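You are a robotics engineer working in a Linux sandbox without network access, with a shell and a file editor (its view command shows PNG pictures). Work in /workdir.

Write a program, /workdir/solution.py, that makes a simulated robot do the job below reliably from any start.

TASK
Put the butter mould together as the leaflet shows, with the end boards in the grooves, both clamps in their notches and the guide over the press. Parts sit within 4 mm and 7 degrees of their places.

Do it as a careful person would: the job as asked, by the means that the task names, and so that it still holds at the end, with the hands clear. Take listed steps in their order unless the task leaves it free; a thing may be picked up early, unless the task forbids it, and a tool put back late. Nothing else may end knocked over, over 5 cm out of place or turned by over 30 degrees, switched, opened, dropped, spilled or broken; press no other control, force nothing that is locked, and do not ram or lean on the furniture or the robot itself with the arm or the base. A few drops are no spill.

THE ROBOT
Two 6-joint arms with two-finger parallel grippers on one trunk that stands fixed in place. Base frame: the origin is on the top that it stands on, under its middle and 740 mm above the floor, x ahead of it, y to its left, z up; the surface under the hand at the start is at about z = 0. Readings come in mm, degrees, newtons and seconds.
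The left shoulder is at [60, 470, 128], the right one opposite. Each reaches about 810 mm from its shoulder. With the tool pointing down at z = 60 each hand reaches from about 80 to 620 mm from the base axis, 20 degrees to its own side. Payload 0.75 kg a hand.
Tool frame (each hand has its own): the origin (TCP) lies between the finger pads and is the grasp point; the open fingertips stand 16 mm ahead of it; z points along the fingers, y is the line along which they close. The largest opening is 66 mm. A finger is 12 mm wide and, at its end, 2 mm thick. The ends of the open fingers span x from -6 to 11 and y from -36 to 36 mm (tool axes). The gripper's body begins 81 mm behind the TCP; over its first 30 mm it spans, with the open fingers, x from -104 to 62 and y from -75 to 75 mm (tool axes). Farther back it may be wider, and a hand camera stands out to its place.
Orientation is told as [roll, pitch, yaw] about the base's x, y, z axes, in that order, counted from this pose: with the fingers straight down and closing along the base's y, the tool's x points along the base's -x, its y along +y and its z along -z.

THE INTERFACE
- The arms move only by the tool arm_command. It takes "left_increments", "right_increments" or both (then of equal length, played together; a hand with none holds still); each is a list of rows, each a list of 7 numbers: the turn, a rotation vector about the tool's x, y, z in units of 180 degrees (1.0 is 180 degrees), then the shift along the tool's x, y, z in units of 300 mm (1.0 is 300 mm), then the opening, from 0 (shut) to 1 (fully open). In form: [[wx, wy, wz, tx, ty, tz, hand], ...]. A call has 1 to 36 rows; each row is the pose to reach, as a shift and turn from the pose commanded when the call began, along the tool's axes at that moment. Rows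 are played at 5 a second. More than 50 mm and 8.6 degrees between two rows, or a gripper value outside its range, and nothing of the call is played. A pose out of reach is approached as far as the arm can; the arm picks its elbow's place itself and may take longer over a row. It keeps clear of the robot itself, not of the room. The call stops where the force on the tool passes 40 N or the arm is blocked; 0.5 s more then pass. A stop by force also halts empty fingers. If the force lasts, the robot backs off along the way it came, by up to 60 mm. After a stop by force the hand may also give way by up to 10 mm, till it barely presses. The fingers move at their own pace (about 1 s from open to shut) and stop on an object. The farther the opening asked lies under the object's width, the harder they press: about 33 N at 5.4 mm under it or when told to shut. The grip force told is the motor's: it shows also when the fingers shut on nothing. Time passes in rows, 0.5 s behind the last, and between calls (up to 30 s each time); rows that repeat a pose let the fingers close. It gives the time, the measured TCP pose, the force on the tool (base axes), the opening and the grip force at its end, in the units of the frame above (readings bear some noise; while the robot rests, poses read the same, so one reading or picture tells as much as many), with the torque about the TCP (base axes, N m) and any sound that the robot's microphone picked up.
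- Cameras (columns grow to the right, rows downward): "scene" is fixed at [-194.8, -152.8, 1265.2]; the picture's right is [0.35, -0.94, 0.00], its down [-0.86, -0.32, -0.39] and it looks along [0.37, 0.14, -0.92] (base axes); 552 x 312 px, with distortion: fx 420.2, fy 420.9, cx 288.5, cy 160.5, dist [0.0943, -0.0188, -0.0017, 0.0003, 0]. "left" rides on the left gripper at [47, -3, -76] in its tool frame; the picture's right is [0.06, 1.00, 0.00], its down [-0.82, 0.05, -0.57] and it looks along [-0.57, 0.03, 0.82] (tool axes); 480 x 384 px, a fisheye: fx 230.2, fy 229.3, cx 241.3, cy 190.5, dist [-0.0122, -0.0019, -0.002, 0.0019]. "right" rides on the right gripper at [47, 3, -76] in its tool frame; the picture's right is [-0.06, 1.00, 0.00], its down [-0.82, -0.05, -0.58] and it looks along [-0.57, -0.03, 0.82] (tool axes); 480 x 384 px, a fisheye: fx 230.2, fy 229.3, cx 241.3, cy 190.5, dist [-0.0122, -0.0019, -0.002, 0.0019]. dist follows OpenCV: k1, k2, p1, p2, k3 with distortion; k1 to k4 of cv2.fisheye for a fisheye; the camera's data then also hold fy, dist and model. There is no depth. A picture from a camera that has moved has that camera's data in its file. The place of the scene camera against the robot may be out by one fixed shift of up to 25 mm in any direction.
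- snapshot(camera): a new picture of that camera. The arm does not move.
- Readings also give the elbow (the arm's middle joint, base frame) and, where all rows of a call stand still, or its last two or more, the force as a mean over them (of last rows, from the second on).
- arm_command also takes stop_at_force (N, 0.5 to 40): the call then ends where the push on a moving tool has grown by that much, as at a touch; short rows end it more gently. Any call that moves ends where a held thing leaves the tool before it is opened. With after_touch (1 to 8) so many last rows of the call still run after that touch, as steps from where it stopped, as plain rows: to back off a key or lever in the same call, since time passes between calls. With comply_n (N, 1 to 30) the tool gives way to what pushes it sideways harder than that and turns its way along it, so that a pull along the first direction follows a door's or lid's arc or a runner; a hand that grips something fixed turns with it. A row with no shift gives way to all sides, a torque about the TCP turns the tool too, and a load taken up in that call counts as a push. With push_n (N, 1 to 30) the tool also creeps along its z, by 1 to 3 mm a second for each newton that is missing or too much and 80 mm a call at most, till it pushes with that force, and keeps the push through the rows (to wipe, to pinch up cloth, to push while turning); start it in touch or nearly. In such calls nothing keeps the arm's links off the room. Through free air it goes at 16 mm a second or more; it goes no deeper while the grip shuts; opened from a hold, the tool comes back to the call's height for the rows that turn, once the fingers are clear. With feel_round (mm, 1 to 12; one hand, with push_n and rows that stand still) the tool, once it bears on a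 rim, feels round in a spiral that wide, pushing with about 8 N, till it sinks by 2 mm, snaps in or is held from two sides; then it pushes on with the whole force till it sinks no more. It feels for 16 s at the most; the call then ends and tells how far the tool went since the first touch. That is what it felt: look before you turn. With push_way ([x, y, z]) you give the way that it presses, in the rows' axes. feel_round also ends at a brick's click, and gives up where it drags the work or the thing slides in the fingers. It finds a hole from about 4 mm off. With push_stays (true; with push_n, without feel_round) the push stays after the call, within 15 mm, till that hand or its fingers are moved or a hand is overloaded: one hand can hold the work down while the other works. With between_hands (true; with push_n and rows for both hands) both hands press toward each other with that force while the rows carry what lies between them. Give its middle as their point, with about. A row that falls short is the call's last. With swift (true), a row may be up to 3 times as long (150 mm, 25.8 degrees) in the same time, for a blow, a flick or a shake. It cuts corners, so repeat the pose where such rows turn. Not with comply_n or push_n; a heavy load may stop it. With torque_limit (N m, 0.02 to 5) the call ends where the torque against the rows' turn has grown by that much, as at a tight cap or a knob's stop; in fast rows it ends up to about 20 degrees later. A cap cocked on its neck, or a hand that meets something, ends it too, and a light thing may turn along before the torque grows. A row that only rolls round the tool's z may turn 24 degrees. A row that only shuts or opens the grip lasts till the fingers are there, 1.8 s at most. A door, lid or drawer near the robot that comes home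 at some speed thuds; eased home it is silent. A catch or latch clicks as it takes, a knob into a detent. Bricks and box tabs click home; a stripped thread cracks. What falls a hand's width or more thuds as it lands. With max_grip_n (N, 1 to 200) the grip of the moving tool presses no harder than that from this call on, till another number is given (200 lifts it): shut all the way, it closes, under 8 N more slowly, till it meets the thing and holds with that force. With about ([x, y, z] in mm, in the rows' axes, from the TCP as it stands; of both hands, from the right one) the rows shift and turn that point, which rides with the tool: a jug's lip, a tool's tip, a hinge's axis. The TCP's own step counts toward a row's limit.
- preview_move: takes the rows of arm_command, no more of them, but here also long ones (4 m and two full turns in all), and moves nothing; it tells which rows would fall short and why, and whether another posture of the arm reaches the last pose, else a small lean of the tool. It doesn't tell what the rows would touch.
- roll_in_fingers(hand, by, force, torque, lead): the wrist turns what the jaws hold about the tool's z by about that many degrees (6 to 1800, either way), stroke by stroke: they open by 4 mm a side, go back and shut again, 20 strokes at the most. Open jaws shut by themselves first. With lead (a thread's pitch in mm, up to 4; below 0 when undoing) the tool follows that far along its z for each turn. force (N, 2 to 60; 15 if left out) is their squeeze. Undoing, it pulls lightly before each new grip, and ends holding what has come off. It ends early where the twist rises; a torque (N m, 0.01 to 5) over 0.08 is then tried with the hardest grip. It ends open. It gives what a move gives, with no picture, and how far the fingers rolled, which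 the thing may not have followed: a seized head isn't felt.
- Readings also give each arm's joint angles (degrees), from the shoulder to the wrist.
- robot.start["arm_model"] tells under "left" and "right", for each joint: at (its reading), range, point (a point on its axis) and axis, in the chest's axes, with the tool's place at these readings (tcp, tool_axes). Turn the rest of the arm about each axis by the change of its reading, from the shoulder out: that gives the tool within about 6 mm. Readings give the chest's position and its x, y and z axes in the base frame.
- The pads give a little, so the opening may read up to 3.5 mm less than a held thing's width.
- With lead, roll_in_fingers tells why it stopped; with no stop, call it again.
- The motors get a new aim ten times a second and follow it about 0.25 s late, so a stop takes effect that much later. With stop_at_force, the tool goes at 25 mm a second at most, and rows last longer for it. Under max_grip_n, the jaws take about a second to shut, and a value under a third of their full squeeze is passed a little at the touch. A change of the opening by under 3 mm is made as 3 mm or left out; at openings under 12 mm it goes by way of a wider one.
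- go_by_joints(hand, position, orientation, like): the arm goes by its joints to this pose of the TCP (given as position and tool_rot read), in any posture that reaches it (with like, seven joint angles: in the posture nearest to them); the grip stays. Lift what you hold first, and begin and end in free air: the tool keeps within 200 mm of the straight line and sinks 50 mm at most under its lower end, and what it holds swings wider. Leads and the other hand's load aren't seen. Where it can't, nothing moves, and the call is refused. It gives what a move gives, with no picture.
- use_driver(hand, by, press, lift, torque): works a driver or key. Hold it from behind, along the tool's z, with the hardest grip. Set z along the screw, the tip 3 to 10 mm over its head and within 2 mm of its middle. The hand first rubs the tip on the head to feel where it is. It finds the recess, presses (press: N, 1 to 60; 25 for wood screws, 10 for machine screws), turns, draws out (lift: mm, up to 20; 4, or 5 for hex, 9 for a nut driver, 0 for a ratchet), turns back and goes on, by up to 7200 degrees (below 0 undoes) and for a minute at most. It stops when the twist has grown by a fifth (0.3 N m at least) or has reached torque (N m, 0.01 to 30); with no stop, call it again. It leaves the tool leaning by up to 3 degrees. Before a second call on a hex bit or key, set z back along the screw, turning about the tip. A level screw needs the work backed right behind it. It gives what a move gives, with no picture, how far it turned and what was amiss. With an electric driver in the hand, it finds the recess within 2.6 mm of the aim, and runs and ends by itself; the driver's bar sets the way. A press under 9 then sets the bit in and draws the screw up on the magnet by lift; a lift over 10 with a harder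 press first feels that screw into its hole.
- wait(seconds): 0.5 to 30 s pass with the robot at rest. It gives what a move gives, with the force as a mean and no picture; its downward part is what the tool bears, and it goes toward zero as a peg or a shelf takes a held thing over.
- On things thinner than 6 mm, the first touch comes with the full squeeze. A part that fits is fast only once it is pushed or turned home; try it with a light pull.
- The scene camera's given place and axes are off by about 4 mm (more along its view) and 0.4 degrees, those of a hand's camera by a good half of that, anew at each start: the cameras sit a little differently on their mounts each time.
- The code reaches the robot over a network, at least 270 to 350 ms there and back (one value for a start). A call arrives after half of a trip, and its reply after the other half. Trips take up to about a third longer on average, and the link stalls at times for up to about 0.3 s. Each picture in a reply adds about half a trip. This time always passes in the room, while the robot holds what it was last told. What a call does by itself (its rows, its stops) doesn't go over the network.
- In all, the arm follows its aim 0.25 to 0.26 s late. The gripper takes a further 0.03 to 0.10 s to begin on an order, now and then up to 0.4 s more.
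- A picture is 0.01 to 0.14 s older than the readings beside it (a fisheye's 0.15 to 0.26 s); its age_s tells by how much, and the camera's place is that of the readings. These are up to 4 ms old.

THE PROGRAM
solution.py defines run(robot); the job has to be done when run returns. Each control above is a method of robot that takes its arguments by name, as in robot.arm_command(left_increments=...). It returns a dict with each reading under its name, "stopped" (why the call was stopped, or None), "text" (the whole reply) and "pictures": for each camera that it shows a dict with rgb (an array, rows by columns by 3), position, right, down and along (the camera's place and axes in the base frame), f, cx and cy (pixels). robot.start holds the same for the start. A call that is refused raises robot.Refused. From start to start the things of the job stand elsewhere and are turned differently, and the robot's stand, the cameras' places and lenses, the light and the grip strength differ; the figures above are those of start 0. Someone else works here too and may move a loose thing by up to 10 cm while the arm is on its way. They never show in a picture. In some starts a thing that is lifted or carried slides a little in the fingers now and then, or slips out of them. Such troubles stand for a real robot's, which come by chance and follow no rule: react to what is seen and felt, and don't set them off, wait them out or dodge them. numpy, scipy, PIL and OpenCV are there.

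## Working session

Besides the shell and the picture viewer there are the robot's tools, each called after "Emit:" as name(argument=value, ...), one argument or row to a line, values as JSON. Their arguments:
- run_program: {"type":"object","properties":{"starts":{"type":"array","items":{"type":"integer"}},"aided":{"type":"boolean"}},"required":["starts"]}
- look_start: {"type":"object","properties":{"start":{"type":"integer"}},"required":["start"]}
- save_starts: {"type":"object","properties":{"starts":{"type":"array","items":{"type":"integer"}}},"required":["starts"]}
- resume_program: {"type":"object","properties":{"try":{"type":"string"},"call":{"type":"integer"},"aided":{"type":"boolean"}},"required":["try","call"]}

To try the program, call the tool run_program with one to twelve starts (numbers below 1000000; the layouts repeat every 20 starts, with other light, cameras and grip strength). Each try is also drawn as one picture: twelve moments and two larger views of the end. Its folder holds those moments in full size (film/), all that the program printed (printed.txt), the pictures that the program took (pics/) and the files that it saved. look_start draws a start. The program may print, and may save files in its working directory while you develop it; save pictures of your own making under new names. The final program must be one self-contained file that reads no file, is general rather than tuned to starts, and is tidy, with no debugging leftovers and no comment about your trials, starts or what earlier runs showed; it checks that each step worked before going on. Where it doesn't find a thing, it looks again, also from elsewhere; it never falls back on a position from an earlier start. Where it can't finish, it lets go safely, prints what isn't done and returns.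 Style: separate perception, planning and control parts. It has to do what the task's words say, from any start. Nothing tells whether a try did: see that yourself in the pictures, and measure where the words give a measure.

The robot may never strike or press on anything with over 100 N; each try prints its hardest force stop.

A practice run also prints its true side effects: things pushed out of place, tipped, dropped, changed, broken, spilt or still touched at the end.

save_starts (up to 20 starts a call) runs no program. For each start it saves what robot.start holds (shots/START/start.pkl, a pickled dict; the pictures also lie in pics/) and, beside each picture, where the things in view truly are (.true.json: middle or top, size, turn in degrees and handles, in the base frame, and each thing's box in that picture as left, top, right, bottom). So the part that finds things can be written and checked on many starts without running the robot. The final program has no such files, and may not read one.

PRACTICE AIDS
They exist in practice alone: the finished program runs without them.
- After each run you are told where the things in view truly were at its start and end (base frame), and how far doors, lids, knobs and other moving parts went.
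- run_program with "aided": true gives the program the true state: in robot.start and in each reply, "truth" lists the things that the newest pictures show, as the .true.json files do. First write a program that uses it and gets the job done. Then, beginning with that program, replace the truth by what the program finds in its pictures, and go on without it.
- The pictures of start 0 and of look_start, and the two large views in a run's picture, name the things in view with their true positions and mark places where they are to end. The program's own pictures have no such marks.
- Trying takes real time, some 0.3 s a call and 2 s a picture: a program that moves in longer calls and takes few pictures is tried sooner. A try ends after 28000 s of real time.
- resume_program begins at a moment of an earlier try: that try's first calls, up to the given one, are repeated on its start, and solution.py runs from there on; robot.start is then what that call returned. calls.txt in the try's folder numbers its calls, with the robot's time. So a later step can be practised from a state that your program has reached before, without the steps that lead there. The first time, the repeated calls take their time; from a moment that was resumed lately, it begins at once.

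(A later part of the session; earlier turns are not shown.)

```bash
cd /workdir; cat src/p0_head.py src/p1_geom.py src/p2_parts.py
```

```text
"""Assemble the butter mould: sides, end boards, clamps, press and guide, in the leaflet's order.

The program has four parts: geometry (frames, the arms, the shapes of the things), perception
(fitting those shapes to pictures), control (moving the soft arms exactly) and planning (the job).
Lengths are in mm, angles in degrees unless a name says otherwise, poses are 4 x 4 matrices.
"""
import itertools
import math
from dataclasses import dataclass

import cv2
import numpy as np
from scipy.linalg import block_diag
from scipy.optimize import linprog
from scipy.spatial import ConvexHull
from scipy.spatial.transform import Rotation


# ======================================================================================
# Geometry: frames
# ======================================================================================

def turn(axis, degrees):
    """Pose that turns about 'x', 'y' or 'z'."""
    first, second = {"x": (1, 2), "y": (2, 0), "z": (0, 1)}[axis]
    result = np.eye(4)
    result[first, first] = result[second, second] = math.cos(math.radians(degrees))
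    result[second, first] = math.sin(math.radians(degrees))
    result[first, second] = -result[second, first]
    return result


def shift(x=0.0, y=0.0, z=0.0):
    return pose((x, y, z))


def pose(position=(0.0, 0.0, 0.0), rotation=None):
    result = np.eye(4)
    result[:3, 3] = position
    if rotation is not None:
        result[:3, :3] = rotation
    return result


def inverse(frame):
    return pose(-frame[:3, :3].T @ frame[:3, 3], frame[:3, :3].T)


def apply(frame, points):
    return np.asarray(points, float) @ frame[:3, :3].T + frame[:3, 3]


def unit(vectors):
    return vectors / (np.linalg.norm(vectors, axis=-1, keepdims=True) + 1e-12)


def wrap(degrees, period=360.0):
    return (degrees + period / 2) % period - period / 2


def heading(frame):
    """Direction of the frame's x axis seen from above."""
    return float(np.degrees(np.arctan2(frame[1, 0], frame[0, 0])))


def lean(frame):
    """Angle between the frame's z axis and the vertical."""
    return float(np.degrees(np.arccos(np.clip(frame[2, 2], -1.0, 1.0))))


def motion(twist):
    """Pose that shifts by twist[:3] and turns by the rotation vector twist[3:] (radians)."""
    return pose(twist[:3], cv2.Rodrigues(np.array(twist[3:], float))[0])


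def nudged(frame, twist, pivot=None):
    """The frame shifted by twist[:3] and turned by twist[3:] (radians) about a pivot."""
    pivot = frame[:3, 3] if pivot is None else pivot
    rotation = motion(twist)[:3, :3]
    return pose(pivot + twist[:3] + rotation @ (frame[:3, 3] - pivot), rotation @ frame[:3, :3])


def twist_between(start, end):
    """The twist that nudges start into end."""
    rotation = Rotation.from_matrix(end[:3, :3] @ start[:3, :3].T).as_rotvec()
    return np.concatenate([end[:3, 3] - start[:3, 3], rotation])


def between(start, end, count):
    """Evenly spaced poses after start, up to end."""
    twist = twist_between(start, end)
    return [nudged(start, twist * k / count) for k in range(1, count + 1)]


def distance(start, end):
    """(mm, degrees) between two poses."""
    twist = twist_between(start, end)
    return float(np.linalg.norm(twist[:3])), float(np.degrees(np.linalg.norm(twist[3:])))


def spread(mm, degrees, frame=np.eye(4)):
    """Covariance of a twist from its standard deviations (one value, or three along a frame's axes)."""
    root = np.kron(np.eye(2), frame[:3, :3]) * np.concatenate([np.broadcast_to(mm, 3), np.radians(np.broadcast_to(degrees, 3))])
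    return root @ root.T


def lever(arm):
    """Turns a twist about a point into the same twist about a point that far from it."""
    link = np.eye(6)
    link[:3, 3:] = np.cross(np.eye(3), arm).T
    return link


# ======================================================================================
# Geometry: shapes made of convex pieces
# ======================================================================================

COLOURS = {"wood": (225, 180, 122), "pale": (225, 208, 160), "dark": (80, 45, 20),
           "groove": (95, 45, 16), "slot": (125, 88, 45), "print": (160, 104, 42),
           "rack": (170, 125, 70), "felt": (52, 84, 66), "table": (196, 182, 168),
           "finger": (25, 25, 30), "unknown": (196, 182, 168)}
MATERIALS = list(COLOURS)


def box(x, y, z, material):
    return np.array([(a, b, c) for a in x for b in y for c in z], float), material


def prism(outline, axis, span, material):
    """A convex outline drawn out along an axis (0, 1 or 2)."""
    return np.array([np.insert(np.array(p, float), axis, s) for p in outline for s in span]), material


def round_piece(rings, material, facets=20):
    """A convex turned piece from (radius, height) pairs."""
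    angles = np.arange(facets) * 2 * np.pi / facets
    return np.array([(r * np.cos(a), r * np.sin(a), z) for r, z in rings for a in angles]), material


def mirrored(pieces, axis):
    flip = np.where(np.arange(3) == axis, -1.0, 1.0)
    return pieces + [(corners * flip, material) for corners, material in pieces]


def placed(pieces, frame):
    return [(apply(frame, corners), material) for corners, material in pieces]


class Shape:
    """A union of convex pieces, with points along every edge that may show in a picture."""

    def __init__(self, pieces, spacing=2.0):
        planes, edges = [], []
        for corners, _ in pieces:
            hull = ConvexHull(corners)
            planes.append(hull.equations[np.unique(hull.equations.round(4) + 0.0, axis=0, return_index=True)[1]])
            edges += self._edges(hull)
        counts = [len(p) for p in planes]
        self.planes = np.vstack(planes)
        self.first_plane = np.concatenate([[0], np.cumsum(counts)[:-1]])
        self.piece_of_plane = np.repeat(np.arange(len(pieces)), counts)
        self.material = np.array([MATERIALS.index(m) for _, m in pieces])
        self.corners = np.vstack([c for c, _ in pieces])
        self.low, self.high = self.corners.min(0), self.corners.max(0)
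        self.middle = (self.low + self.high) / 2
        self._sample(edges, spacing)
        self.skin = self._skin(pieces)

    @staticmethod
    def _skin(pieces, spacing=8.0):
        """Points all over the pieces' faces, about one in each cube of that size, and their corners."""
        points = []
        for corners, _ in pieces:
            for triangle in corners[ConvexHull(corners).simplices]:
                count = int(np.ptp(triangle, axis=0).max() / spacing * 1.5) + 1
                shares = [(i, j, count - i - j) for i in range(count + 1) for j in range(count + 1 - i)]
                points.append(np.array(shares) / count @ triangle)
        points = np.vstack(points)
        corners = np.vstack([c for c, _ in pieces])
        return np.vstack([points[np.unique(np.round(points / spacing), axis=0, return_index=True)[1]],
                          corners[ConvexHull(corners).vertices]])

    @staticmethod
    def _edges(hull):
        found = []
        for facet, neighbours in enumerate(hull.neighbors):
            for k, other in enumerate(neighbours):
                normals = hull.equations[[facet, other], :3]
                if other > facet and normals[0] @ normals[1] < 0.9999:
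                    found.append((hull.points[np.delete(hull.simplices[facet], k)], normals))
        return found

    def _sample(self, edges, spacing):
        points, tangents, normals, numbers = [], [], [], []
        for number, ((start, end), pair) in enumerate(edges):
            count = int(round(np.linalg.norm(end - start) / spacing))
            for fraction in (np.arange(count) + 0.5) / max(count, 1):
                points.append(start + fraction * (end - start))
                tangents.append(unit(end - start))
                normals.append(pair)
                numbers.append(number)
        points, tangents, normals = np.array(points), np.array(tangents), np.array(normals)
        across = np.cross(tangents, normals[:, 0])
        angles = (np.arange(12) + 0.5) * np.pi / 6
        ring = np.array([self._material_at(points + 0.4 * (np.cos(a) * normals[:, 0] + np.sin(a) * across))
                         for a in angles]).T
        solid = (ring >= 0).sum(1)
        mixed = ring.max(1) != np.where(ring >= 0, ring, 99).min(1)
        curved = np.einsum("ij,ij->i", normals[:, 0], normals[:, 1]) > 0.85
        keep = np.flatnonzero((solid < 12) & ((solid != 6) | mixed | curved))
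        keep = keep[np.random.default_rng(0).permutation(len(keep))]
        self.points, self.tangents, self.normals = points[keep], tangents[keep], normals[keep]
        self.curved, self.edge, self.spacing = curved[keep], np.array(numbers)[keep], spacing

    def _material_at(self, points):
        inside = np.maximum.reduceat(points @ self.planes[:, :3].T + self.planes[:, 3], self.first_plane, axis=1) < 0
        last = inside.shape[1] - 1 - inside[:, ::-1].argmax(1)
        return np.where(inside.any(1), self.material[last], -1)

    def gap(self, points, enough=30.0):
        """The least distance of the points (own frame) from the shape, below zero inside it."""
        points = points[((points > self.low - enough) & (points < self.high + enough)).all(1)]
        if not len(points):
            return enough
        outside = self.planes[:, :3] @ points.T + self.planes[:, 3:]
        return min(float(np.maximum.reduceat(outside, self.first_plane).min()), enough)

    def cast(self, origin, rays):
        """For rays from a point (own frame): distance to the first hit, its normal and material."""
        depth = np.full(len(rays), np.inf)
        normal, material = np.zeros((len(rays), 3)), np.zeros(len(rays), int)
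        bounds = (np.array([self.low, self.high])[:, None] - origin) / np.where(rays == 0, 1e-12, rays)
        near = np.flatnonzero(np.maximum(bounds.min(0).max(1), 0) <= bounds.max(0).min(1))
        if len(near):
            slope = (self.planes[:, :3] @ rays[near].T).astype(np.float32)
            slope[slope == 0] = 1e-12
            reach = -(self.planes[:, :3] @ origin + self.planes[:, 3]).astype(np.float32)[:, None] / slope
            entries = np.where(slope < 0, reach, -np.inf)
            enter = np.maximum.reduceat(entries, self.first_plane)
            leave = np.minimum.reduceat(np.where(slope > 0, reach, np.inf), self.first_plane)
            enter[(enter > leave) | (enter < 0)] = np.inf
            piece = enter.argmin(0)
            plane = np.where(self.piece_of_plane[:, None] == piece, entries, -np.inf).argmax(0)
            depth[near], normal[near], material[near] = enter.min(0), self.planes[plane, :3], self.material[piece]
        return depth, normal, material

# ======================================================================================
# Geometry: the mould's parts (origin under the middle, x along the length) and the mat
# ======================================================================================

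MAT_HALF, MAT_TOP = np.array([155.0, 270.0]), 11.0
LEAFLET_X = 215.0                                  # the leaflet stands beyond this, in the mat's frame
BASE_TOP, SLOT_FLOOR, SLOT_Y = 24.0, 15.0, 42.0
SIDE_TOP, NOTCH_FLOOR, GROOVE_X, NOTCH_X = 74.0, 66.0, 60.0, 77.0
CLAMP_LEG, GUIDE_LEG = 20.0, 12.0
FOOT = 1.5                                         # bevelled lower edges show this much higher

SIDE_RACKS = [shift(-55, 165, MAT_TOP) @ turn("z", 180), shift(-55, 240, MAT_TOP)]
END_RACKS = [shift(-100, -170, MAT_TOP), shift(-100, -235, MAT_TOP)]

# The parts' places in the base's frame, in the leaflet's order.
SEATS = {"side -y": shift(0, -SLOT_Y, SLOT_FLOOR), "side +y": shift(0, SLOT_Y, SLOT_FLOOR) @ turn("z", 180),
         "end -x": shift(-GROOVE_X, 0, BASE_TOP) @ turn("z", 90), "end +x": shift(GROOVE_X, 0, BASE_TOP) @ turn("z", 90),
         "clamp -x": shift(-NOTCH_X, 0, SLOT_FLOOR + NOTCH_FLOOR - CLAMP_LEG) @ turn("z", 90),
         "clamp +x": shift(NOTCH_X, 0, SLOT_FLOOR + NOTCH_FLOOR - CLAMP_LEG) @ turn("z", 90),
         "press": shift(0, 0, BASE_TOP), "guide": shift(0, 0, SLOT_FLOOR + SIDE_TOP - GUIDE_LEG) @ turn("z", 90)}


def mat_pieces():
    x, y = MAT_HALF
    pieces = [box((-x, x), (-y, y), (0, MAT_TOP - 1), "rack"),
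              box((0.5 - x, x - 0.5), (0.5 - y, y - 0.5), (MAT_TOP - 1, MAT_TOP), "felt")]
    for rack in SIDE_RACKS:
        pieces += placed(mirrored([box((-50, 50), (7.5, 15.5), (0, 12), "rack")], 1), rack)
    for rack in END_RACKS:
        pieces += placed(mirrored([box((-25, 25), (5.5, 13.5), (0, 12), "rack")], 1), rack)
    return pieces


def base_pieces():
    end, inner, outer, lip = 90.6, SLOT_Y - 7.5, SLOT_Y + 7.5, BASE_TOP - 1.5
    length, deep, paint = (-end, end), (SLOT_FLOOR, lip), (BASE_TOP - 1, BASE_TOP + 0.02)
    pieces = [box((-108, 108), (-68, 68), (FOOT, SLOT_FLOOR), "wood"),
              prism([(side * y, z) for side in (-1, 1) for y, z in ((inner, SLOT_FLOOR), (inner, lip), (inner - 1.5, BASE_TOP))], 0, length, "wood")]
    pieces += mirrored([box((end, 108), (-68, 68), (SLOT_FLOOR, BASE_TOP), "wood")], 0)
    rim = prism([(outer, SLOT_FLOOR), (outer, lip), (outer + 1.5, BASE_TOP), (68, BASE_TOP), (68, SLOT_FLOOR)], 0, length, "wood")
    shadow = [box(length, (inner, outer), (SLOT_FLOOR - 1, SLOT_FLOOR + 0.02), "slot"),
              box(length, (inner - 1, inner + 0.02), deep, "slot"), box(length, (outer - 0.02, outer + 1), deep, "slot")]
    shadow += mirrored([box((end - 0.02, end + 1), (inner, outer), (SLOT_FLOOR, BASE_TOP - 0.02), "slot")], 0)
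    pieces += mirrored([rim, *shadow, box((-45, 45), (26, 27.3), paint, "print")], 1)
    pieces += mirrored([box((46, 47.3), (-25, 25), paint, "print")], 0)
    petal = [prism([(4, 0), (13, 3.4), (21.5, 0), (13, -3.4)], 2, paint, "print")]
    for angle in range(0, 360, 45):
        pieces += placed(petal, turn("z", angle))
    return pieces


def side_pieces():
    """The grooves are in the face toward +y."""
    thick, high = (-7, 7), (FOOT, SIDE_TOP)
    groove, notch = (GROOVE_X - 5.5, GROOVE_X + 5.5), (NOTCH_X - 7.5, NOTCH_X + 7.5)
    half = [box(groove, (-7, 2.5), high, "wood"), box(groove, (2, 2.52), (FOOT + 0.02, SIDE_TOP - 0.02), "groove"),
            box((groove[1], notch[0]), thick, high, "wood"), box(notch, thick, (FOOT, NOTCH_FLOOR), "wood"),
            box((notch[1], 90), thick, high, "wood")]
    return [box((-groove[0], groove[0]), thick, high, "wood")] + mirrored(half, 0)


def end_pieces():
    return [box((-39, 39), (-5, 5), (FOOT, 65), "pale")]


def clamp_pieces():
    leg = prism([(49.5, CLAMP_LEG), (63, CLAMP_LEG), (63, 0), (52.5, 0), (49.5, 5)], 1, (-7, 7), "dark")
    return [box((-63, 63), (-7, 7), (CLAMP_LEG, 38), "dark")] + mirrored([leg], 0)


def press_pieces():
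    return [box((-54, 54), (-34, 34), (FOOT, 12), "wood"), round_piece([(14, 12), (9.5, 22)], "wood"),
            round_piece([(9.5, 22), (9.5, 68)], "wood"),
            round_piece([(9.5, 66), (14, 72), (14, 94), (9, 99), (3, 100)], "wood")]


def guide_pieces():
    high, c, s = (GUIDE_LEG, 28), math.cos(math.radians(15)), math.sin(math.radians(15))
    sector = [prism([(15.5, 0), (24, 0), (24 * c, 24 * s), (15.5 * c, 15.5 * s)], 2, high, "pale")]
    ring = [piece for angle in range(0, 360, 15) for piece in placed(sector, turn("z", angle))]
    leg = prism([(50, GUIDE_LEG), (62, GUIDE_LEG), (62, 0), (53, 0), (50, 4)], 1, (-11, 11), "pale")
    return ring + mirrored([box((20, 62), (-11, 11), high, "pale"), leg], 0)


SHAPES = {"mat": Shape(mat_pieces(), 4.0), "base": Shape(base_pieces()), "side": Shape(side_pieces()),
          "end": Shape(end_pieces()), "clamp": Shape(clamp_pieces()), "press": Shape(press_pieces()),
          "guide": Shape(guide_pieces())}
RACKS = Shape(mat_pieces()[2:], 50.0)
NAMES = ["mat", "base", "side 1", "side 2", "end 1", "end 2", "clamp 1", "clamp 2", "press", "guide"]


def kind_of(name):
    return name.split()[0]


def half_turns(kind):
    """The turns that leave a part looking the same."""
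    return [np.eye(4)] if kind == "side" else [np.eye(4), turn("z", 180)]


def resting_poses(kind):
    """The ways a thing may stand or lie on z = 0, with its middle over the origin; the upright one first."""
    shape, poses = SHAPES[kind], [np.eye(4)]
    tipped = {"side": (("x", 90), ("x", -90)), "end": (("x", 90), ("y", 90)), "clamp": (("x", 90), ("x", 180)),
              "press": (("x", 104), ("y", 116)), "guide": (("x", 43), ("x", 90), ("x", 180))}
    for rotation in (turn(*way) for way in tipped.get(kind, ())):
        poses.append(shift(*-apply(rotation, shape.middle)[:2], -apply(rotation, shape.corners)[:, 2].min()) @ rotation)
    return poses


# ======================================================================================
# Geometry: the arms (six joints, from the shoulder to the wrist) and their grippers
# ======================================================================================

SIDES = {"left": -1.0, "right": 1.0}
DOWN = turn("y", 180)                              # the tool's pose at zero roll, pitch and yaw
ELBOW_OFFSET, UPPER_ARM, FOREARM, HAND = 59.5, 300.0, 300.0, 199.8
FULL_OPENING, FINGERTIP = 66.0, 16.0
LENS = np.array([47.0, 0.0, -76.0])                # about where a hand's camera is in the tool's frame


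def shoulder(side):
    return np.array([60.0, -470.0 * SIDES[side], 128.0])


def tool_pose(side, joints):
    sign, q = SIDES[side], joints
    return (pose(shoulder(side)) @ turn("z", sign * q[0]) @ turn("y", q[1]) @ shift(ELBOW_OFFSET, 0, UPPER_ARM)
            @ turn("y", q[2]) @ shift(z=FOREARM) @ turn("z", sign * q[3]) @ turn("y", q[4])
            @ turn("z", sign * q[5]) @ shift(z=HAND))


def joint_angles(side, tool):
    """The joints for a tool pose, elbow up; out of reach they give the stretched arm."""
    sign, upper = SIDES[side], math.hypot(ELBOW_OFFSET, UPPER_ARM)
    wrist = tool[:3, 3] - HAND * tool[:3, 2] - shoulder(side)
    swing = math.degrees(math.atan2(wrist[1], wrist[0]))
    bend = math.acos(max(-1.0, min(1.0, (wrist @ wrist - upper ** 2 - FOREARM ** 2) / (2 * upper * FOREARM))))
    offset = math.atan2(ELBOW_OFFSET, UPPER_ARM)
    raised = (math.atan2(math.hypot(wrist[0], wrist[1]), wrist[2]) - offset
              - math.atan2(FOREARM * math.sin(bend), upper + FOREARM * math.cos(bend)))
    rest = (turn("z", swing) @ turn("y", math.degrees(raised + bend + offset)))[:3, :3].T @ tool[:3, :3]
    return np.degrees([sign * math.radians(swing), raised, bend + offset, sign * math.atan2(rest[1, 2], rest[0, 2]),
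                       math.acos(max(-1.0, min(1.0, rest[2, 2]))), sign * math.atan2(rest[2, 1], -rest[2, 0])])


def arm_hulls(side, joints):
    """Sets of points whose convex hulls together cover an arm."""
    top, tool = shoulder(side), tool_pose(side, joints)
    elbow = apply(pose(top) @ turn("z", SIDES[side] * joints[0]) @ turn("y", joints[1]), (ELBOW_OFFSET, 0, UPPER_ARM))
    line = [top * (1, 1, 0), top, elbow, *apply(tool, [(0, 0, -HAND), (0, 0, -45)])]
    ball = unit(np.array(list(itertools.product((-1.0, 0.0, 1.0), repeat=3))))
    return [centre + radius * ball for start, end, radius in zip(line, line[1:], (85, 52, 48, 68))
            for centre in np.linspace(start, end, 7)]


def slack(joints):
    """How far the joints are from the limits that the program keeps to; below zero beyond them."""
    low, high = np.array([-40, -80, 20, -130, 12, -170]), np.array([110, 68, 150, 130, 123, 170])
    return float(min((joints - low).min(), (high - joints).min()))


FINGER_PIECES = [(np.array([(x, y, FINGERTIP) for x in (-1, 8.5) for y in (-0.4, 1.6)]
                           + [(x, y, -46) for x in (-22.8, 22.5) for y in (5.5, 22.5)]), "finger"),
                 box((-27, 28), (5.5, 24), (-81, -46), "finger")]
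SHAPES["fingers"] = Shape(mirrored(placed(FINGER_PIECES[:1], shift(y=FULL_OPENING / 2)), 1), 1.0)
FINGER = Shape(FINGER_PIECES, 20.0)
PALM = Shape([box((-64, 64), (-77, 77), (-150, -81), "dark"), box((-120, -64), (-30, 30), (-150, -81), "dark")], 50.0)


def finger_points(opening, points=FINGER.skin):
    """Points of both fingers in the tool's frame."""
    one = points + (0, opening / 2, 0)
    return one, one * (1, -1, 1)
```

```bash
cd /workdir; cat src/p3_fit.py src/p4_belief.py
```

```text
# ======================================================================================
# Perception: cameras and the fit of shapes to the edges in a picture
# ======================================================================================

GAMMA = 2.2
WORK_AREA = np.array([(70.0, -470.0), (600.0, 470.0)])
MAT_AREA = np.array([(180.0, -160.0), (470.0, 160.0)])         # where the mat's middle is looked for
UNKNOWN = MATERIALS.index("unknown")


def tones(rgb):
    """Log brightness and two log colour ratios: their steps don't depend on the light."""
    log = np.log(np.maximum(np.asarray(rgb, np.float32), 0) + 8.0)
    return np.stack([log @ np.float32([0.35, 0.5, 0.15]), log[..., 0] - log[..., 1], log[..., 1] - log[..., 2]], -1)


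PALETTE = tones(list(COLOURS.values()))


class Camera:
    """A picture with its lens and the pose that it is believed to have been taken from."""

    def __init__(self, name, picture):
        self.name = name
        self.light = cv2.GaussianBlur((np.asarray(picture["rgb"], np.float32) / 255) ** GAMMA, (0, 0), 0.6)
        self.rgb = 255 * self.light ** (1 / GAMMA)
        self.focal = np.array([picture["f"], picture.get("fy", picture["f"])], float)
        self.centre = np.array([picture["cx"], picture["cy"]], float)
        self.lens = np.array(picture.get("dist", np.zeros(5)), float)
        self.fisheye = picture.get("model") == "fisheye"
        axes = np.array([picture["right"], picture["down"], picture["along"]], float).T
        self.told = pose(picture["position"], Rotation.from_matrix(axes).as_matrix())
        self.frame = self.told.copy()
        self.field = np.zeros(self.rgb.shape[:2], np.uint8)
        self.field[2:-2, 2:-2] = 1
        if self.fisheye:
            rows, columns = np.indices(self.field.shape)
            self.field[(np.hypot(columns - self.centre[0], rows - self.centre[1]) > 1.05 * self.focal[0])
                       | (rows > self.centre[1] + 0.6 * self.focal[1])] = 0
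        self.usable = self.field.copy()            # the part of the field that no finger covers
        self.jaws = (np.eye(4), 0.0)               # the camera's pose in the tool's frame, and the opening

    def hide(self, points, margin):
        """Leave out what a convex thing covers, and some pixels round it."""
        hull = cv2.convexHull(np.rint(self.project(points)).astype(np.int32))
        cv2.fillConvexPoly(self.usable, hull, 0)
        cv2.polylines(self.usable, [hull], True, 0, 2 * margin)

    def between_fingers(self, points):
        """Which of the points lie between the fingers' faces, where the camera always sees them."""
        lens, opening = self.jaws
        return np.abs(apply(lens @ inverse(self.frame), points)[:, 1]) < opening / 2 + 1.6

    def rays(self, pixels):
        """Directions in the room that pixels look along."""
        angles = np.linspace(0.0, 1.45 if self.fisheye else 0.9, 60)
        fan = apply(self.frame, 100 * np.stack([np.sin(angles), 0 * angles, np.cos(angles)], 1))
        offsets = (pixels - self.centre) / self.focal
        angle = np.interp(np.linalg.norm(offsets, axis=1), (self.project(fan)[:, 0] - self.centre[0]) / self.focal[0], angles)
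        return np.hstack([unit(offsets) * np.sin(angle)[:, None], np.cos(angle)[:, None]]) @ self.frame[:3, :3].T

    def project(self, points):
        local = apply(inverse(self.frame), points)
        k = self.lens
        if self.fisheye:
            radius = np.hypot(local[..., 0], local[..., 1]) + 1e-9
            angle = np.minimum(np.arctan2(radius, local[..., 2]), 1.6)
            bent = angle * np.polyval([k[3], k[2], k[1], k[0], 1.0], angle ** 2)
            return self.centre + self.focal * local[..., :2] * (bent / radius)[..., None]
        x, y = np.moveaxis(np.clip(local[..., :2] / np.maximum(local[..., 2:], 1.0), -1.5, 1.5), -1, 0)
        square = x * x + y * y
        gain = np.polyval([k[4], k[1], k[0], 1.0], square)
        return self.centre + self.focal * np.stack([x * gain + 2 * k[2] * x * y + k[3] * (square + 2 * x * x),
                                                    y * gain + k[2] * (square + 2 * y * y) + 2 * k[3] * x * y], -1)

    def sample(self, pixels, image=None):
        """The amount of light (or an image's values) at pixels (rows by columns by 2)."""
        return cv2.remap(self.light if image is None else image, pixels.astype(np.float32), None,
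                         cv2.INTER_LINEAR if image is None else cv2.INTER_NEAREST)


class Body:
    """One of the things, somewhere in the room."""

    def __init__(self, name, frame):
        self.name, self.kind, self.frame = name, kind_of(name), frame
        self.shape = SHAPES[self.kind]

    @property
    def middle(self):
        return apply(self.frame, self.shape.middle)


def cast(bodies, origin, rays):
    """Distance, normal and material of what each ray meets first; the table lies behind it all."""
    depth = np.where(rays[:, 2] < -1e-6, -(origin[2] + 1.0) / np.minimum(rays[:, 2], -1e-6), 1e5)
    spots = (origin + depth[:, None] * rays)[:, :2]
    known = ((spots > WORK_AREA[0]) & (spots < WORK_AREA[1])).all(1)
    normals, material = np.tile((0.0, 0.0, 1.0), (len(rays), 1)), np.where(known, MATERIALS.index("table"), UNKNOWN)
    for body in bodies:
        rotation = body.frame[:3, :3]
        hit, normal, stuff = body.shape.cast(apply(inverse(body.frame), origin), rays @ rotation)
        nearer = hit < depth
        depth[nearer], normals[nearer], material[nearer] = hit[nearer], normal[nearer] @ rotation.T, stuff[nearer]
    return depth, normals, material


def heights_under(bodies, points):
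    """The height of whatever shows at these points from straight above."""
    eye = np.array([*WORK_AREA.mean(0), 2e4])
    rays = unit(points.reshape(-1, 3) * (1, 1, 0) - eye)
    return np.maximum(eye[2] + cast(bodies, eye, rays)[0] * rays[:, 2], 0.0).reshape(points.shape[:-1])


class Outline:
    """The edge points of one body that should show in a picture, and the edges found beside them."""

    STEP = 0.5                                     # pixels between the samples across an edge
    READING = 25.0                                 # pixels of an edge that are worth one reading
    LEAST_WORTH = 1 / 12                           # neighbouring edge points share their errors
    ANY_EDGE = 0.2                                 # what a strong edge of an unexpected kind still counts
    CLUTTER = 0.25                                 # how well a point matches by chance
    CHANCE = np.array([0.30, 0.09, 0.13])          # how far a tone step may differ from the model's
    SHADOW = np.array([1.0, -0.15, -0.3])          # wood gets richer in colour as it gets darker

    def __init__(self, camera, body, scene, limit=420, held=False):
        self.body, self.field = body, camera.field if held else camera.usable
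        index = self._visible(camera, scene, limit, held)
        self._expect(camera, scene, index)
        self.count = len(self.points)

    def _visible(self, camera, scene, limit, held):
        """The numbers of the shape's edge points that the camera sees."""
        shape, frame, eye = self.body.shape, self.body.frame, camera.frame[:3, 3]
        facing = np.einsum("ijk,ik->ij", shape.normals, apply(inverse(frame), eye) - shape.points) > 0
        index = np.flatnonzero(facing.any(1) & ~(shape.curved & facing.all(1)))
        points = apply(frame, shape.points[index])
        pixels = camera.project(points)[None]
        keep = camera.sample(pixels, camera.usable)[0] > 0
        if held:
            keep |= camera.between_fingers(points) & (camera.sample(pixels, camera.field)[0] > 0)
        index, points = index[keep][:3 * limit], points[keep][:3 * limit]
        return index[cast(scene, eye, unit(points - eye))[0] > np.linalg.norm(points - eye, axis=1) - 0.6][:limit]

    def _expect(self, camera, scene, index):
        """Keep the points at which the tone should change; note by how much, and how surely."""
        shape, frame, eye = self.body.shape, self.body.frame, camera.frame[:3, 3]
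        points, tangents = apply(frame, shape.points[index]), shape.tangents[index] @ frame[:3, :3].T
        ranges = np.linalg.norm(points - eye, axis=1)
        sideways = np.cross(unit(points - eye), tangents)
        pixel = unit(sideways) * (ranges / camera.focal[0])[:, None]
        rays = unit(points + np.array([-1.8, -0.1, 0.1, 1.8])[:, None, None] * pixel - eye)
        depth, normals, material = (each.reshape(4, len(points), *each.shape[1:]) for each in cast(scene, eye, rays.reshape(-1, 3)))
        spots = depth[..., None] * rays
        own, whole = (self._step(spots[pair], normals[pair], material[pair]) for pair in ([1, 2], [0, 3]))
        size, pixels = np.linalg.norm(whole / self.CHANCE, axis=1), camera.project(points)
        beside_finger = camera.sample(pixels[None], camera.usable)[0] == 0 if len(points) else np.zeros(0, bool)
        vague = (material[1:3] == UNKNOWN).any(0) | (beside_finger & (np.abs(depth[1] - depth[2]) > 5))
        keep = vague | ((size > 0.5) & (np.einsum("ij,ij->i", own, whole / self.CHANCE ** 2) > 0.5 * size ** 2))
        keep &= np.linalg.norm(sideways, axis=1) > 0.25
        span = spots[3] - spots[0]
        hollow = (np.einsum("ij,ij->i", span, normals[0]) > 0.05) & (np.einsum("ij,ij->i", span, normals[3]) < -0.05)
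        hollow &= np.linalg.norm(span, axis=1) < 12 * np.linalg.norm(pixel, axis=1) + 2
        self.points, self.pixels, self.step, self.vague = points[keep], pixels[keep], whole[keep], vague[keep]
        self.stray = np.where(vague, 0.2, np.where(hollow, 0.5, np.clip(0.3 / np.maximum(size, 0.1), 0.04, 0.5)))[keep]
        along = (camera.project(self.points + 0.1 * tangents[keep]) - self.pixels) / 0.1
        edge, pitch = shape.edge[index[keep]], np.linalg.norm(along, axis=1) * shape.spacing / self.READING
        self.worth = np.maximum(np.minimum(pitch, np.sqrt(pitch / np.bincount(edge)[edge])), self.LEAST_WORTH)
        self.along = unit(along)
        self.across = self.along[:, ::-1] * [1.0, -1.0]
        side = camera.project(self.points + pixel[keep]) - self.pixels
        self.across *= np.sign(np.einsum("ij,ij->i", self.across, side))[:, None]
        moved = camera.project(self.points + 0.1 * np.eye(3)[:, None]) - self.pixels
        self.gain = np.einsum("kij,ij->ik", moved, self.across) / 0.1

    def _step(self, spots, normals, material):
        """The step in tone between two surfaces: steep ones and those that lie deeper are darker."""
        light = np.log(0.74 + 0.26 * normals[..., 2]) - 0.22 * np.minimum((spots[..., 2].max(0) - spots[..., 2]) / 15, 1.0)
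        tone = PALETTE[material] + light[..., None] * self.SHADOW
        return tone[1] - tone[0]

    def search(self, camera, reach):
        """Offsets and weights of the best edges across each point."""
        pad = 4
        half = int(reach / self.STEP) + pad
        offsets = np.arange(-half, half + 1) * self.STEP
        line = self.pixels[:, None] + offsets[None, :, None] * self.across[:, None]
        profile = np.mean([camera.sample(line + k * self.along[:, None]) for k in (-1.2, 0.0, 1.2)], axis=0)
        slope = np.linalg.norm(profile[:, 2:] - profile[:, :-2], axis=2)
        before, here, after = slope[:, pad - 2:-pad], slope[:, pad - 1:-pad + 1], slope[:, pad:-pad + 2]
        tone = tones(255 * profile ** (1 / GAMMA))
        seen = tone[:, 2 * pad:] - tone[:, :-2 * pad]
        size = ((seen / self.CHANCE) ** 2).sum(2)
        misfit = self._misfit(seen, self.step[:, None])
        alike = np.exp(-0.5 * misfit / (1.0 + 0.08 * size)) * size / (size + 0.35)
        weight = np.where(self.vague[:, None], 0.6 * size / (size + 1.0), np.maximum(alike, self.ANY_EDGE * size / (size + 4.0)))
        weight *= here / (here + 0.03 * profile[:, pad:-pad].mean(2) + 0.002)
        weight *= (here >= before) & (here > after) & (camera.sample(line[:, pad:-pad], self.field) > 0)
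        exact = offsets[pad:-pad] + self.STEP * 0.5 * (after - before) / np.maximum(2 * here - before - after, 1e-6)
        best = np.argsort(-weight, axis=1)[:, :max(3, int(reach / 3))]
        self.weights = np.take_along_axis(weight, best, 1)
        self.offsets = np.where(self.weights > 0, np.take_along_axis(exact, best, 1), 0.0)

    def _misfit(self, seen, model):
        """How unlike the model's step a seen one is; it may be weaker or stronger."""
        scale = np.clip((seen * model / self.CHANCE ** 2).sum(2) / (((model / self.CHANCE) ** 2).sum(2) + 1e-9), 0.45, 3.0)
        return (((seen - scale[..., None] * model) / self.CHANCE) ** 2).sum(2)

    def jacobian(self, pivot):
        """Pixels across each edge for a twist of the body about a pivot."""
        return np.hstack([self.gain, np.cross(self.points - pivot, self.gain)])

    def match(self, width=1.0):
        """How well each point lies on an edge of the right kind, from 0 to 1."""
        near = self.weights * np.exp(-0.5 * (self.offsets / width) ** 2)
        return np.minimum(near.max(1) / 0.3, 1.0)


class Fit:
    """Moves a camera and some bodies, within their joint covariance, till their edges fit the picture.

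    The state is the camera's twist about a pivot, then each body's twist about its middle. Held bodies
    ride with the camera. Afterwards quality tells for each body what share of its edge points was
    found, and shown how many of them there are.
    """

    def __init__(self, camera, pivot, bodies, prior, scene, held=()):
        self.camera, self.pivot, self.bodies, self.scene, self.held = camera, pivot, bodies, scene, held
        self.information, self.covariance, self.state = np.linalg.inv(prior), prior, np.zeros(len(prior))
        self.starts = [camera.frame] + [body.frame for body in bodies]
        self.grips = [inverse(camera.frame) @ body.frame for body in held]
        self.random = np.random.default_rng(1)
        if self._linearise():
            swing = np.sqrt(np.einsum("ij,jk,ik->i", self.jacobian, prior, self.jacobian))
            self._run(float(np.clip(3.0 * np.percentile(swing, 85), 3.0, 60.0)))
        else:
            self._seek(3.0)
        self.shown = {o.body.name: o.count for o in self.outlines}
        self.trust = {o.body.name: -np.log(o.stray) @ o.worth for o in self.outlines}
        self.found = {o.body.name: -np.log(o.stray) @ (o.worth * o.match()) if o.count else 0.0 for o in self.outlines}
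        self.merit = self._score(np.zeros(len(prior)), 0.8) if len(self.jacobian) else 0.0

    def quality(self, *names):
        """The share of these bodies' edge points that were found, the plain ones counting more."""
        return sum(self.found[name] for name in names) / (sum(self.trust[name] for name in names) + 1e-6)

    def _run(self, reach):
        reaches = [reach / 2.3 ** k for k in range(4) if reach / 2.3 ** k > 4.0] + [3.0, 3.0]
        for reach in reaches:
            self._seek(reach)
            step = self._search(reach) if reach > 4 else np.zeros(len(self.state))
            self._set(self.state + self._refine(step, (1.5, 1.0, 0.7) if reach > 4 else (1.0, 0.7, 0.5, 0.5)))
            if not self._linearise():
                break
        self._seek(3.0)

    def _set(self, state):
        self.state = state
        self.camera.frame = nudged(self.starts[0], state[:6], self.pivot)
        carried = self.camera.frame @ inverse(self.starts[0])
        for body, grip in zip(self.held, self.grips):
            body.frame = self.camera.frame @ grip
        for k, body in enumerate(self.bodies, 1):
            body.frame = nudged(self.starts[k], state[6 * k:6 * k + 6], apply(self.starts[k], body.shape.middle))
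            if body in self.held:
                body.frame = carried @ body.frame

    def _linearise(self):
        self.outlines = [Outline(self.camera, body, self.scene, held=body in self.held) for body in self.bodies]
        blocks = []
        for k, outline in enumerate(self.outlines, 1):
            block = np.zeros((outline.count, len(self.state)))
            if outline.count:
                block[:, 6 * k:6 * k + 6] = outline.jacobian(outline.body.middle)
                if outline.body not in self.held:
                    block[:, :6] = -outline.jacobian(self.pivot + self.state[:3])
            blocks.append(block)
        self.jacobian = np.vstack(blocks)
        return len(self.jacobian) >= 12

    def _seek(self, reach):
        seen = [outline for outline in self.outlines if outline.count]
        for outline in seen:
            outline.search(self.camera, reach)
        if seen:
            self.offsets, self.stray = np.vstack([o.offsets for o in seen]), np.concatenate([o.stray for o in seen])
            self.worth = np.concatenate([o.worth for o in seen])
            self.weights = np.vstack([o.weights for o in seen]) * (1 - self.stray[:, None]) / Outline.CLUTTER

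    def _near(self, step, width):
        misses = self.offsets - (self.jacobian @ step)[:, None]
        return misses, self.weights * np.exp(-0.5 * (misses / width) ** 2)

    def _score(self, step, width):
        state = self.state + step
        return self.worth @ np.log(self._near(step, width)[1].max(1) + self.stray) - 0.5 * state @ self.information @ state

    def _refine(self, step, widths):
        for width in widths:
            misses, near = self._near(step, width)
            share = near * (self.worth / (near.sum(1) + self.stray) / (0.45 * width) ** 2)[:, None]
            normal = (self.jacobian.T * share.sum(1)) @ self.jacobian + self.information
            pull = self.jacobian.T @ (share * misses).sum(1) - self.information @ (self.state + step)
            step = step + np.linalg.solve(normal, pull)
        self.covariance = np.linalg.inv(normal)
        return step

    def _search(self, reach, draws=500, tries=6):
        """The best of many random steps, each drawn onto the nearest edges."""
        rows = self.random.permutation(len(self.jacobian))[:400]
        width = max(1.5, reach / 8)
        grid = np.arange(-int(reach) - 3, int(reach) + 4)
        near = self.weights[rows, :, None] * np.exp(-0.5 * ((self.offsets[rows, :, None] - grid) / width) ** 2)
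        table = np.log1p(near.max(1) / self.stray[rows, None]) * self.worth[rows, None]
        table[:, [0, -1]] = 0.0
        limited = np.linalg.inv(self.information + self.jacobian.T @ self.jacobian / len(self.jacobian) * 4 / reach ** 2)
        root = np.linalg.cholesky(limited)
        steps = np.zeros((1, len(self.state)))
        for size in (1.0, 0.5, 0.25):
            parents = steps[np.arange(draws) % len(steps)]
            steps = np.vstack([steps, parents + size * self.random.standard_normal(parents.shape) @ root.T])
            columns = np.clip(np.rint(steps @ self.jacobian[rows].T).astype(int) - grid[0], 0, len(grid) - 1)
            steps = steps[np.argsort(-table[np.arange(len(rows)), columns].sum(1))[:25]]
        starts = [np.zeros(len(self.state))] + list(steps[::4][:tries])
        ends = [self._refine(step, (1.5 * width, width, width, 1.5, 1.0)) for step in starts]
        return max(ends, key=lambda step: self._score(step, 1.0))



# ======================================================================================
# Perception: what is believed about the things and about the errors of the arms and cameras
# ======================================================================================

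class FixedMount:
    """The scene camera: its true pose is the told one, nudged by an unknown twist."""

    def __init__(self):
        self.doubt, self.errors = spread(11.0, 0.4), np.zeros(6)

    def camera(self, told, errors):
        return nudged(told, errors)

    def pivot(self, told):
        return told[:3, 3] + self.errors[:3]


class HandMount:
    """An arm with its camera: how their true poses follow from the joint readings.

    The errors are the joints' offsets and three twists: of the shoulder, of the hand on the wrist,
    and a small remainder at the tool, which holds only near the posture where it was seen.
    """

    SHOULDER, WRIST, REMAINDER = slice(6, 12), slice(12, 18), slice(18, 24)
    REMAINDER_DOUBT = spread(0.6, 0.15)

    def __init__(self, side, lens):
        self.side, self.errors = side, np.zeros(24)
        self.lens = lens                           # the camera's pose in the tool's frame
        self.doubt = block_diag(np.diag(np.radians([1.3, 1.0, 1.0, 2.8, 2.2, 3.8]) ** 2),
                                spread(3.0, 0.35), spread(1.2, 0.25), self.REMAINDER_DOUBT)

    def _ends(self, errors):
        return (nudged(np.eye(4), errors[self.SHOULDER], shoulder(self.side)),
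                motion(errors[self.WRIST] + errors[self.REMAINDER]))

    def tool(self, joints, errors=None):
        errors = self.errors if errors is None else errors
        first, last = self._ends(errors)
        return first @ tool_pose(self.side, joints + np.degrees(errors[:6])) @ last

    def joints(self, tool):
        """The readings at which the tool truly has this pose."""
        first, last = self._ends(self.errors)
        return joint_angles(self.side, inverse(first) @ tool @ inverse(last)) - np.degrees(self.errors[:6])

    def camera(self, told, errors):
        """The camera's true pose for a told pose of the tool."""
        return self.tool(joint_angles(self.side, told), errors) @ self.lens

    def pivot(self, told):
        return self.tool(joint_angles(self.side, told))[:3, 3]


class Belief:
    """Places of the things and errors of the mounts, under one covariance (a Kalman filter)."""

    def __init__(self, mounts):
        self.mounts, self.bodies = mounts, {}
        self.held = {}                             # for a hand: (name, pose in its camera's frame)
        blocks = {**{name: mount.doubt for name, mount in mounts.items()}, **{name: np.eye(6) for name in NAMES}}
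        self.doubt = block_diag(*blocks.values())
        ends = np.cumsum([len(block) for block in blocks.values()])
        self.rows = {name: np.arange(end - len(block), end) for (name, block), end in zip(blocks.items(), ends)}

    def __getitem__(self, name):
        return self.bodies[name]

    def others(self, *names):
        return [body for name, body in self.bodies.items() if name not in names]

    def save(self):
        return ({name: body.frame for name, body in self.bodies.items()},
                {name: mount.errors for name, mount in self.mounts.items()}, dict(self.held), self.doubt.copy())

    def restore(self, saved):
        frames, errors, held, doubt = saved
        self.held = dict(held)
        self.bodies, self.doubt = {name: Body(name, frame) for name, frame in frames.items()}, doubt.copy()
        for name, mount in self.mounts.items():
            mount.errors = errors[name]

    def put(self, name, frame, doubt):
        """Begin anew with a thing's place."""
        rows = self.rows[name]
        self.bodies[name] = Body(name, frame)
        self.doubt[rows], self.doubt[:, rows] = 0.0, 0.0
        self.doubt[np.ix_(rows, rows)] = doubt

    def attach(self, name, frame, carrier, doubt, kept=0.0):
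        """A thing sits in another one, within a doubt of this frame; keep only a share of what else is known of it."""
        rows, link = self.rows[name], np.eye(len(self.doubt))
        middle = pose(SHAPES[kind_of(name)].middle)
        twist = kept * twist_between(frame @ middle, self[name].frame @ middle) if kept else np.zeros(6)
        self.bodies[name] = Body(name, nudged(frame @ middle, twist) @ inverse(middle))
        link[rows] *= kept
        link[np.ix_(rows, self.rows[carrier])] = (1 - kept) * lever(self[name].middle - self[carrier].middle)
        self.doubt = link @ self.doubt @ link.T
        self.loosen([name], (1 - kept ** 2) * doubt)

    def loosen(self, names, doubt):
        """Allow that these things have moved together, by a twist about the first one's middle."""
        link = np.zeros((len(self.doubt), 6))
        for name in names:
            link[self.rows[name]] = lever(self[name].middle - self[names[0]].middle)
        self.doubt += link @ doubt @ link.T

    def fade(self, side, kept):
        """Keep only a share of what is known about an arm's local remainder."""
        mount, scale = self.mounts[side], np.ones(len(self.doubt))
        rows = self.rows[side][mount.REMAINDER]
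        scale[rows] = kept
        mount.errors = mount.errors * scale[self.rows[side]]
        self.doubt *= np.outer(scale, scale)
        self.doubt[np.ix_(rows, rows)] += (1 - kept ** 2) * mount.REMAINDER_DOUBT

    def unsettle(self, side, doubt):
        """Allow that an arm is farther from its believed pose than was thought."""
        rows = self.rows[side][self.mounts[side].REMAINDER]
        self.doubt[np.ix_(rows, rows)] += doubt

    def aim(self, camera):
        """Give the camera, and what its hand holds, the believed pose."""
        mount = self.mounts[camera.name]
        camera.frame = mount.camera(camera.told, mount.errors)
        if camera.name in self.held:
            name, grip = self.held[camera.name]
            rows, axes = self.rows[name], np.kron(np.eye(2), (camera.frame @ grip @ inverse(self[name].frame))[:3, :3])
            self.doubt[rows] = axes @ self.doubt[rows]
            self.doubt[:, rows] = self.doubt[:, rows] @ axes.T
            self[name].frame = camera.frame @ grip

    def observe(self, camera, names):
        """Take in what a picture's edges tell about these things and the camera. Returns the fit."""
        mount, bodies = self.mounts[camera.name], [self[name] for name in names]
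        self.aim(camera)
        start, pivot = camera.frame, mount.pivot(camera.told)
        link = np.zeros((6 + 6 * len(names), len(self.doubt)))
        for row, step in zip(self.rows[camera.name], 1e-4 * np.eye(len(mount.errors))):
            change = mount.camera(camera.told, mount.errors + step) @ inverse(start)
            link[:6, row] = 1e4 * np.concatenate([apply(change, pivot) - pivot, twist_between(np.eye(4), change)[3:]])
        for k, name in enumerate(names, 1):
            link[6 * k:6 * k + 6, self.rows[name]] = np.eye(6)
        prior = link @ self.doubt @ link.T + block_diag(*[spread(0.02, 0.005)] * (1 + len(names)))
        held = [self[self.held[camera.name][0]]] if camera.name in self.held else []
        fit = Fit(camera, pivot, bodies, prior, self.others(), held)
        for body in held:
            self.held[camera.name] = (body.name, inverse(camera.frame) @ body.frame)
        gain = self.doubt @ link.T @ np.linalg.inv(prior)
        self.doubt -= gain @ (prior - fit.covariance) @ gain.T
        self.doubt = (self.doubt + self.doubt.T) / 2
        change = gain @ fit.state
        for body in self.others(*names):
            body.frame = nudged(body.frame, change[self.rows[body.name]], body.middle)
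        for name, each in self.mounts.items():
            each.errors = each.errors + change[self.rows[name]]
        self._absorb(mount, camera, link[:6, self.rows[camera.name]], pivot)
        return fit

    @staticmethod
    def _absorb(mount, camera, link, pivot):
        """Large changes aren't quite linear: adjust the errors till they give the fitted camera pose."""
        for _ in range(2):
            rest = camera.frame @ inverse(mount.camera(camera.told, mount.errors))
            twist = np.concatenate([apply(rest, pivot) - pivot, twist_between(np.eye(4), rest)[3:]])
            mount.errors = mount.errors + mount.doubt @ link.T @ np.linalg.solve(link @ mount.doubt @ link.T, twist)
```

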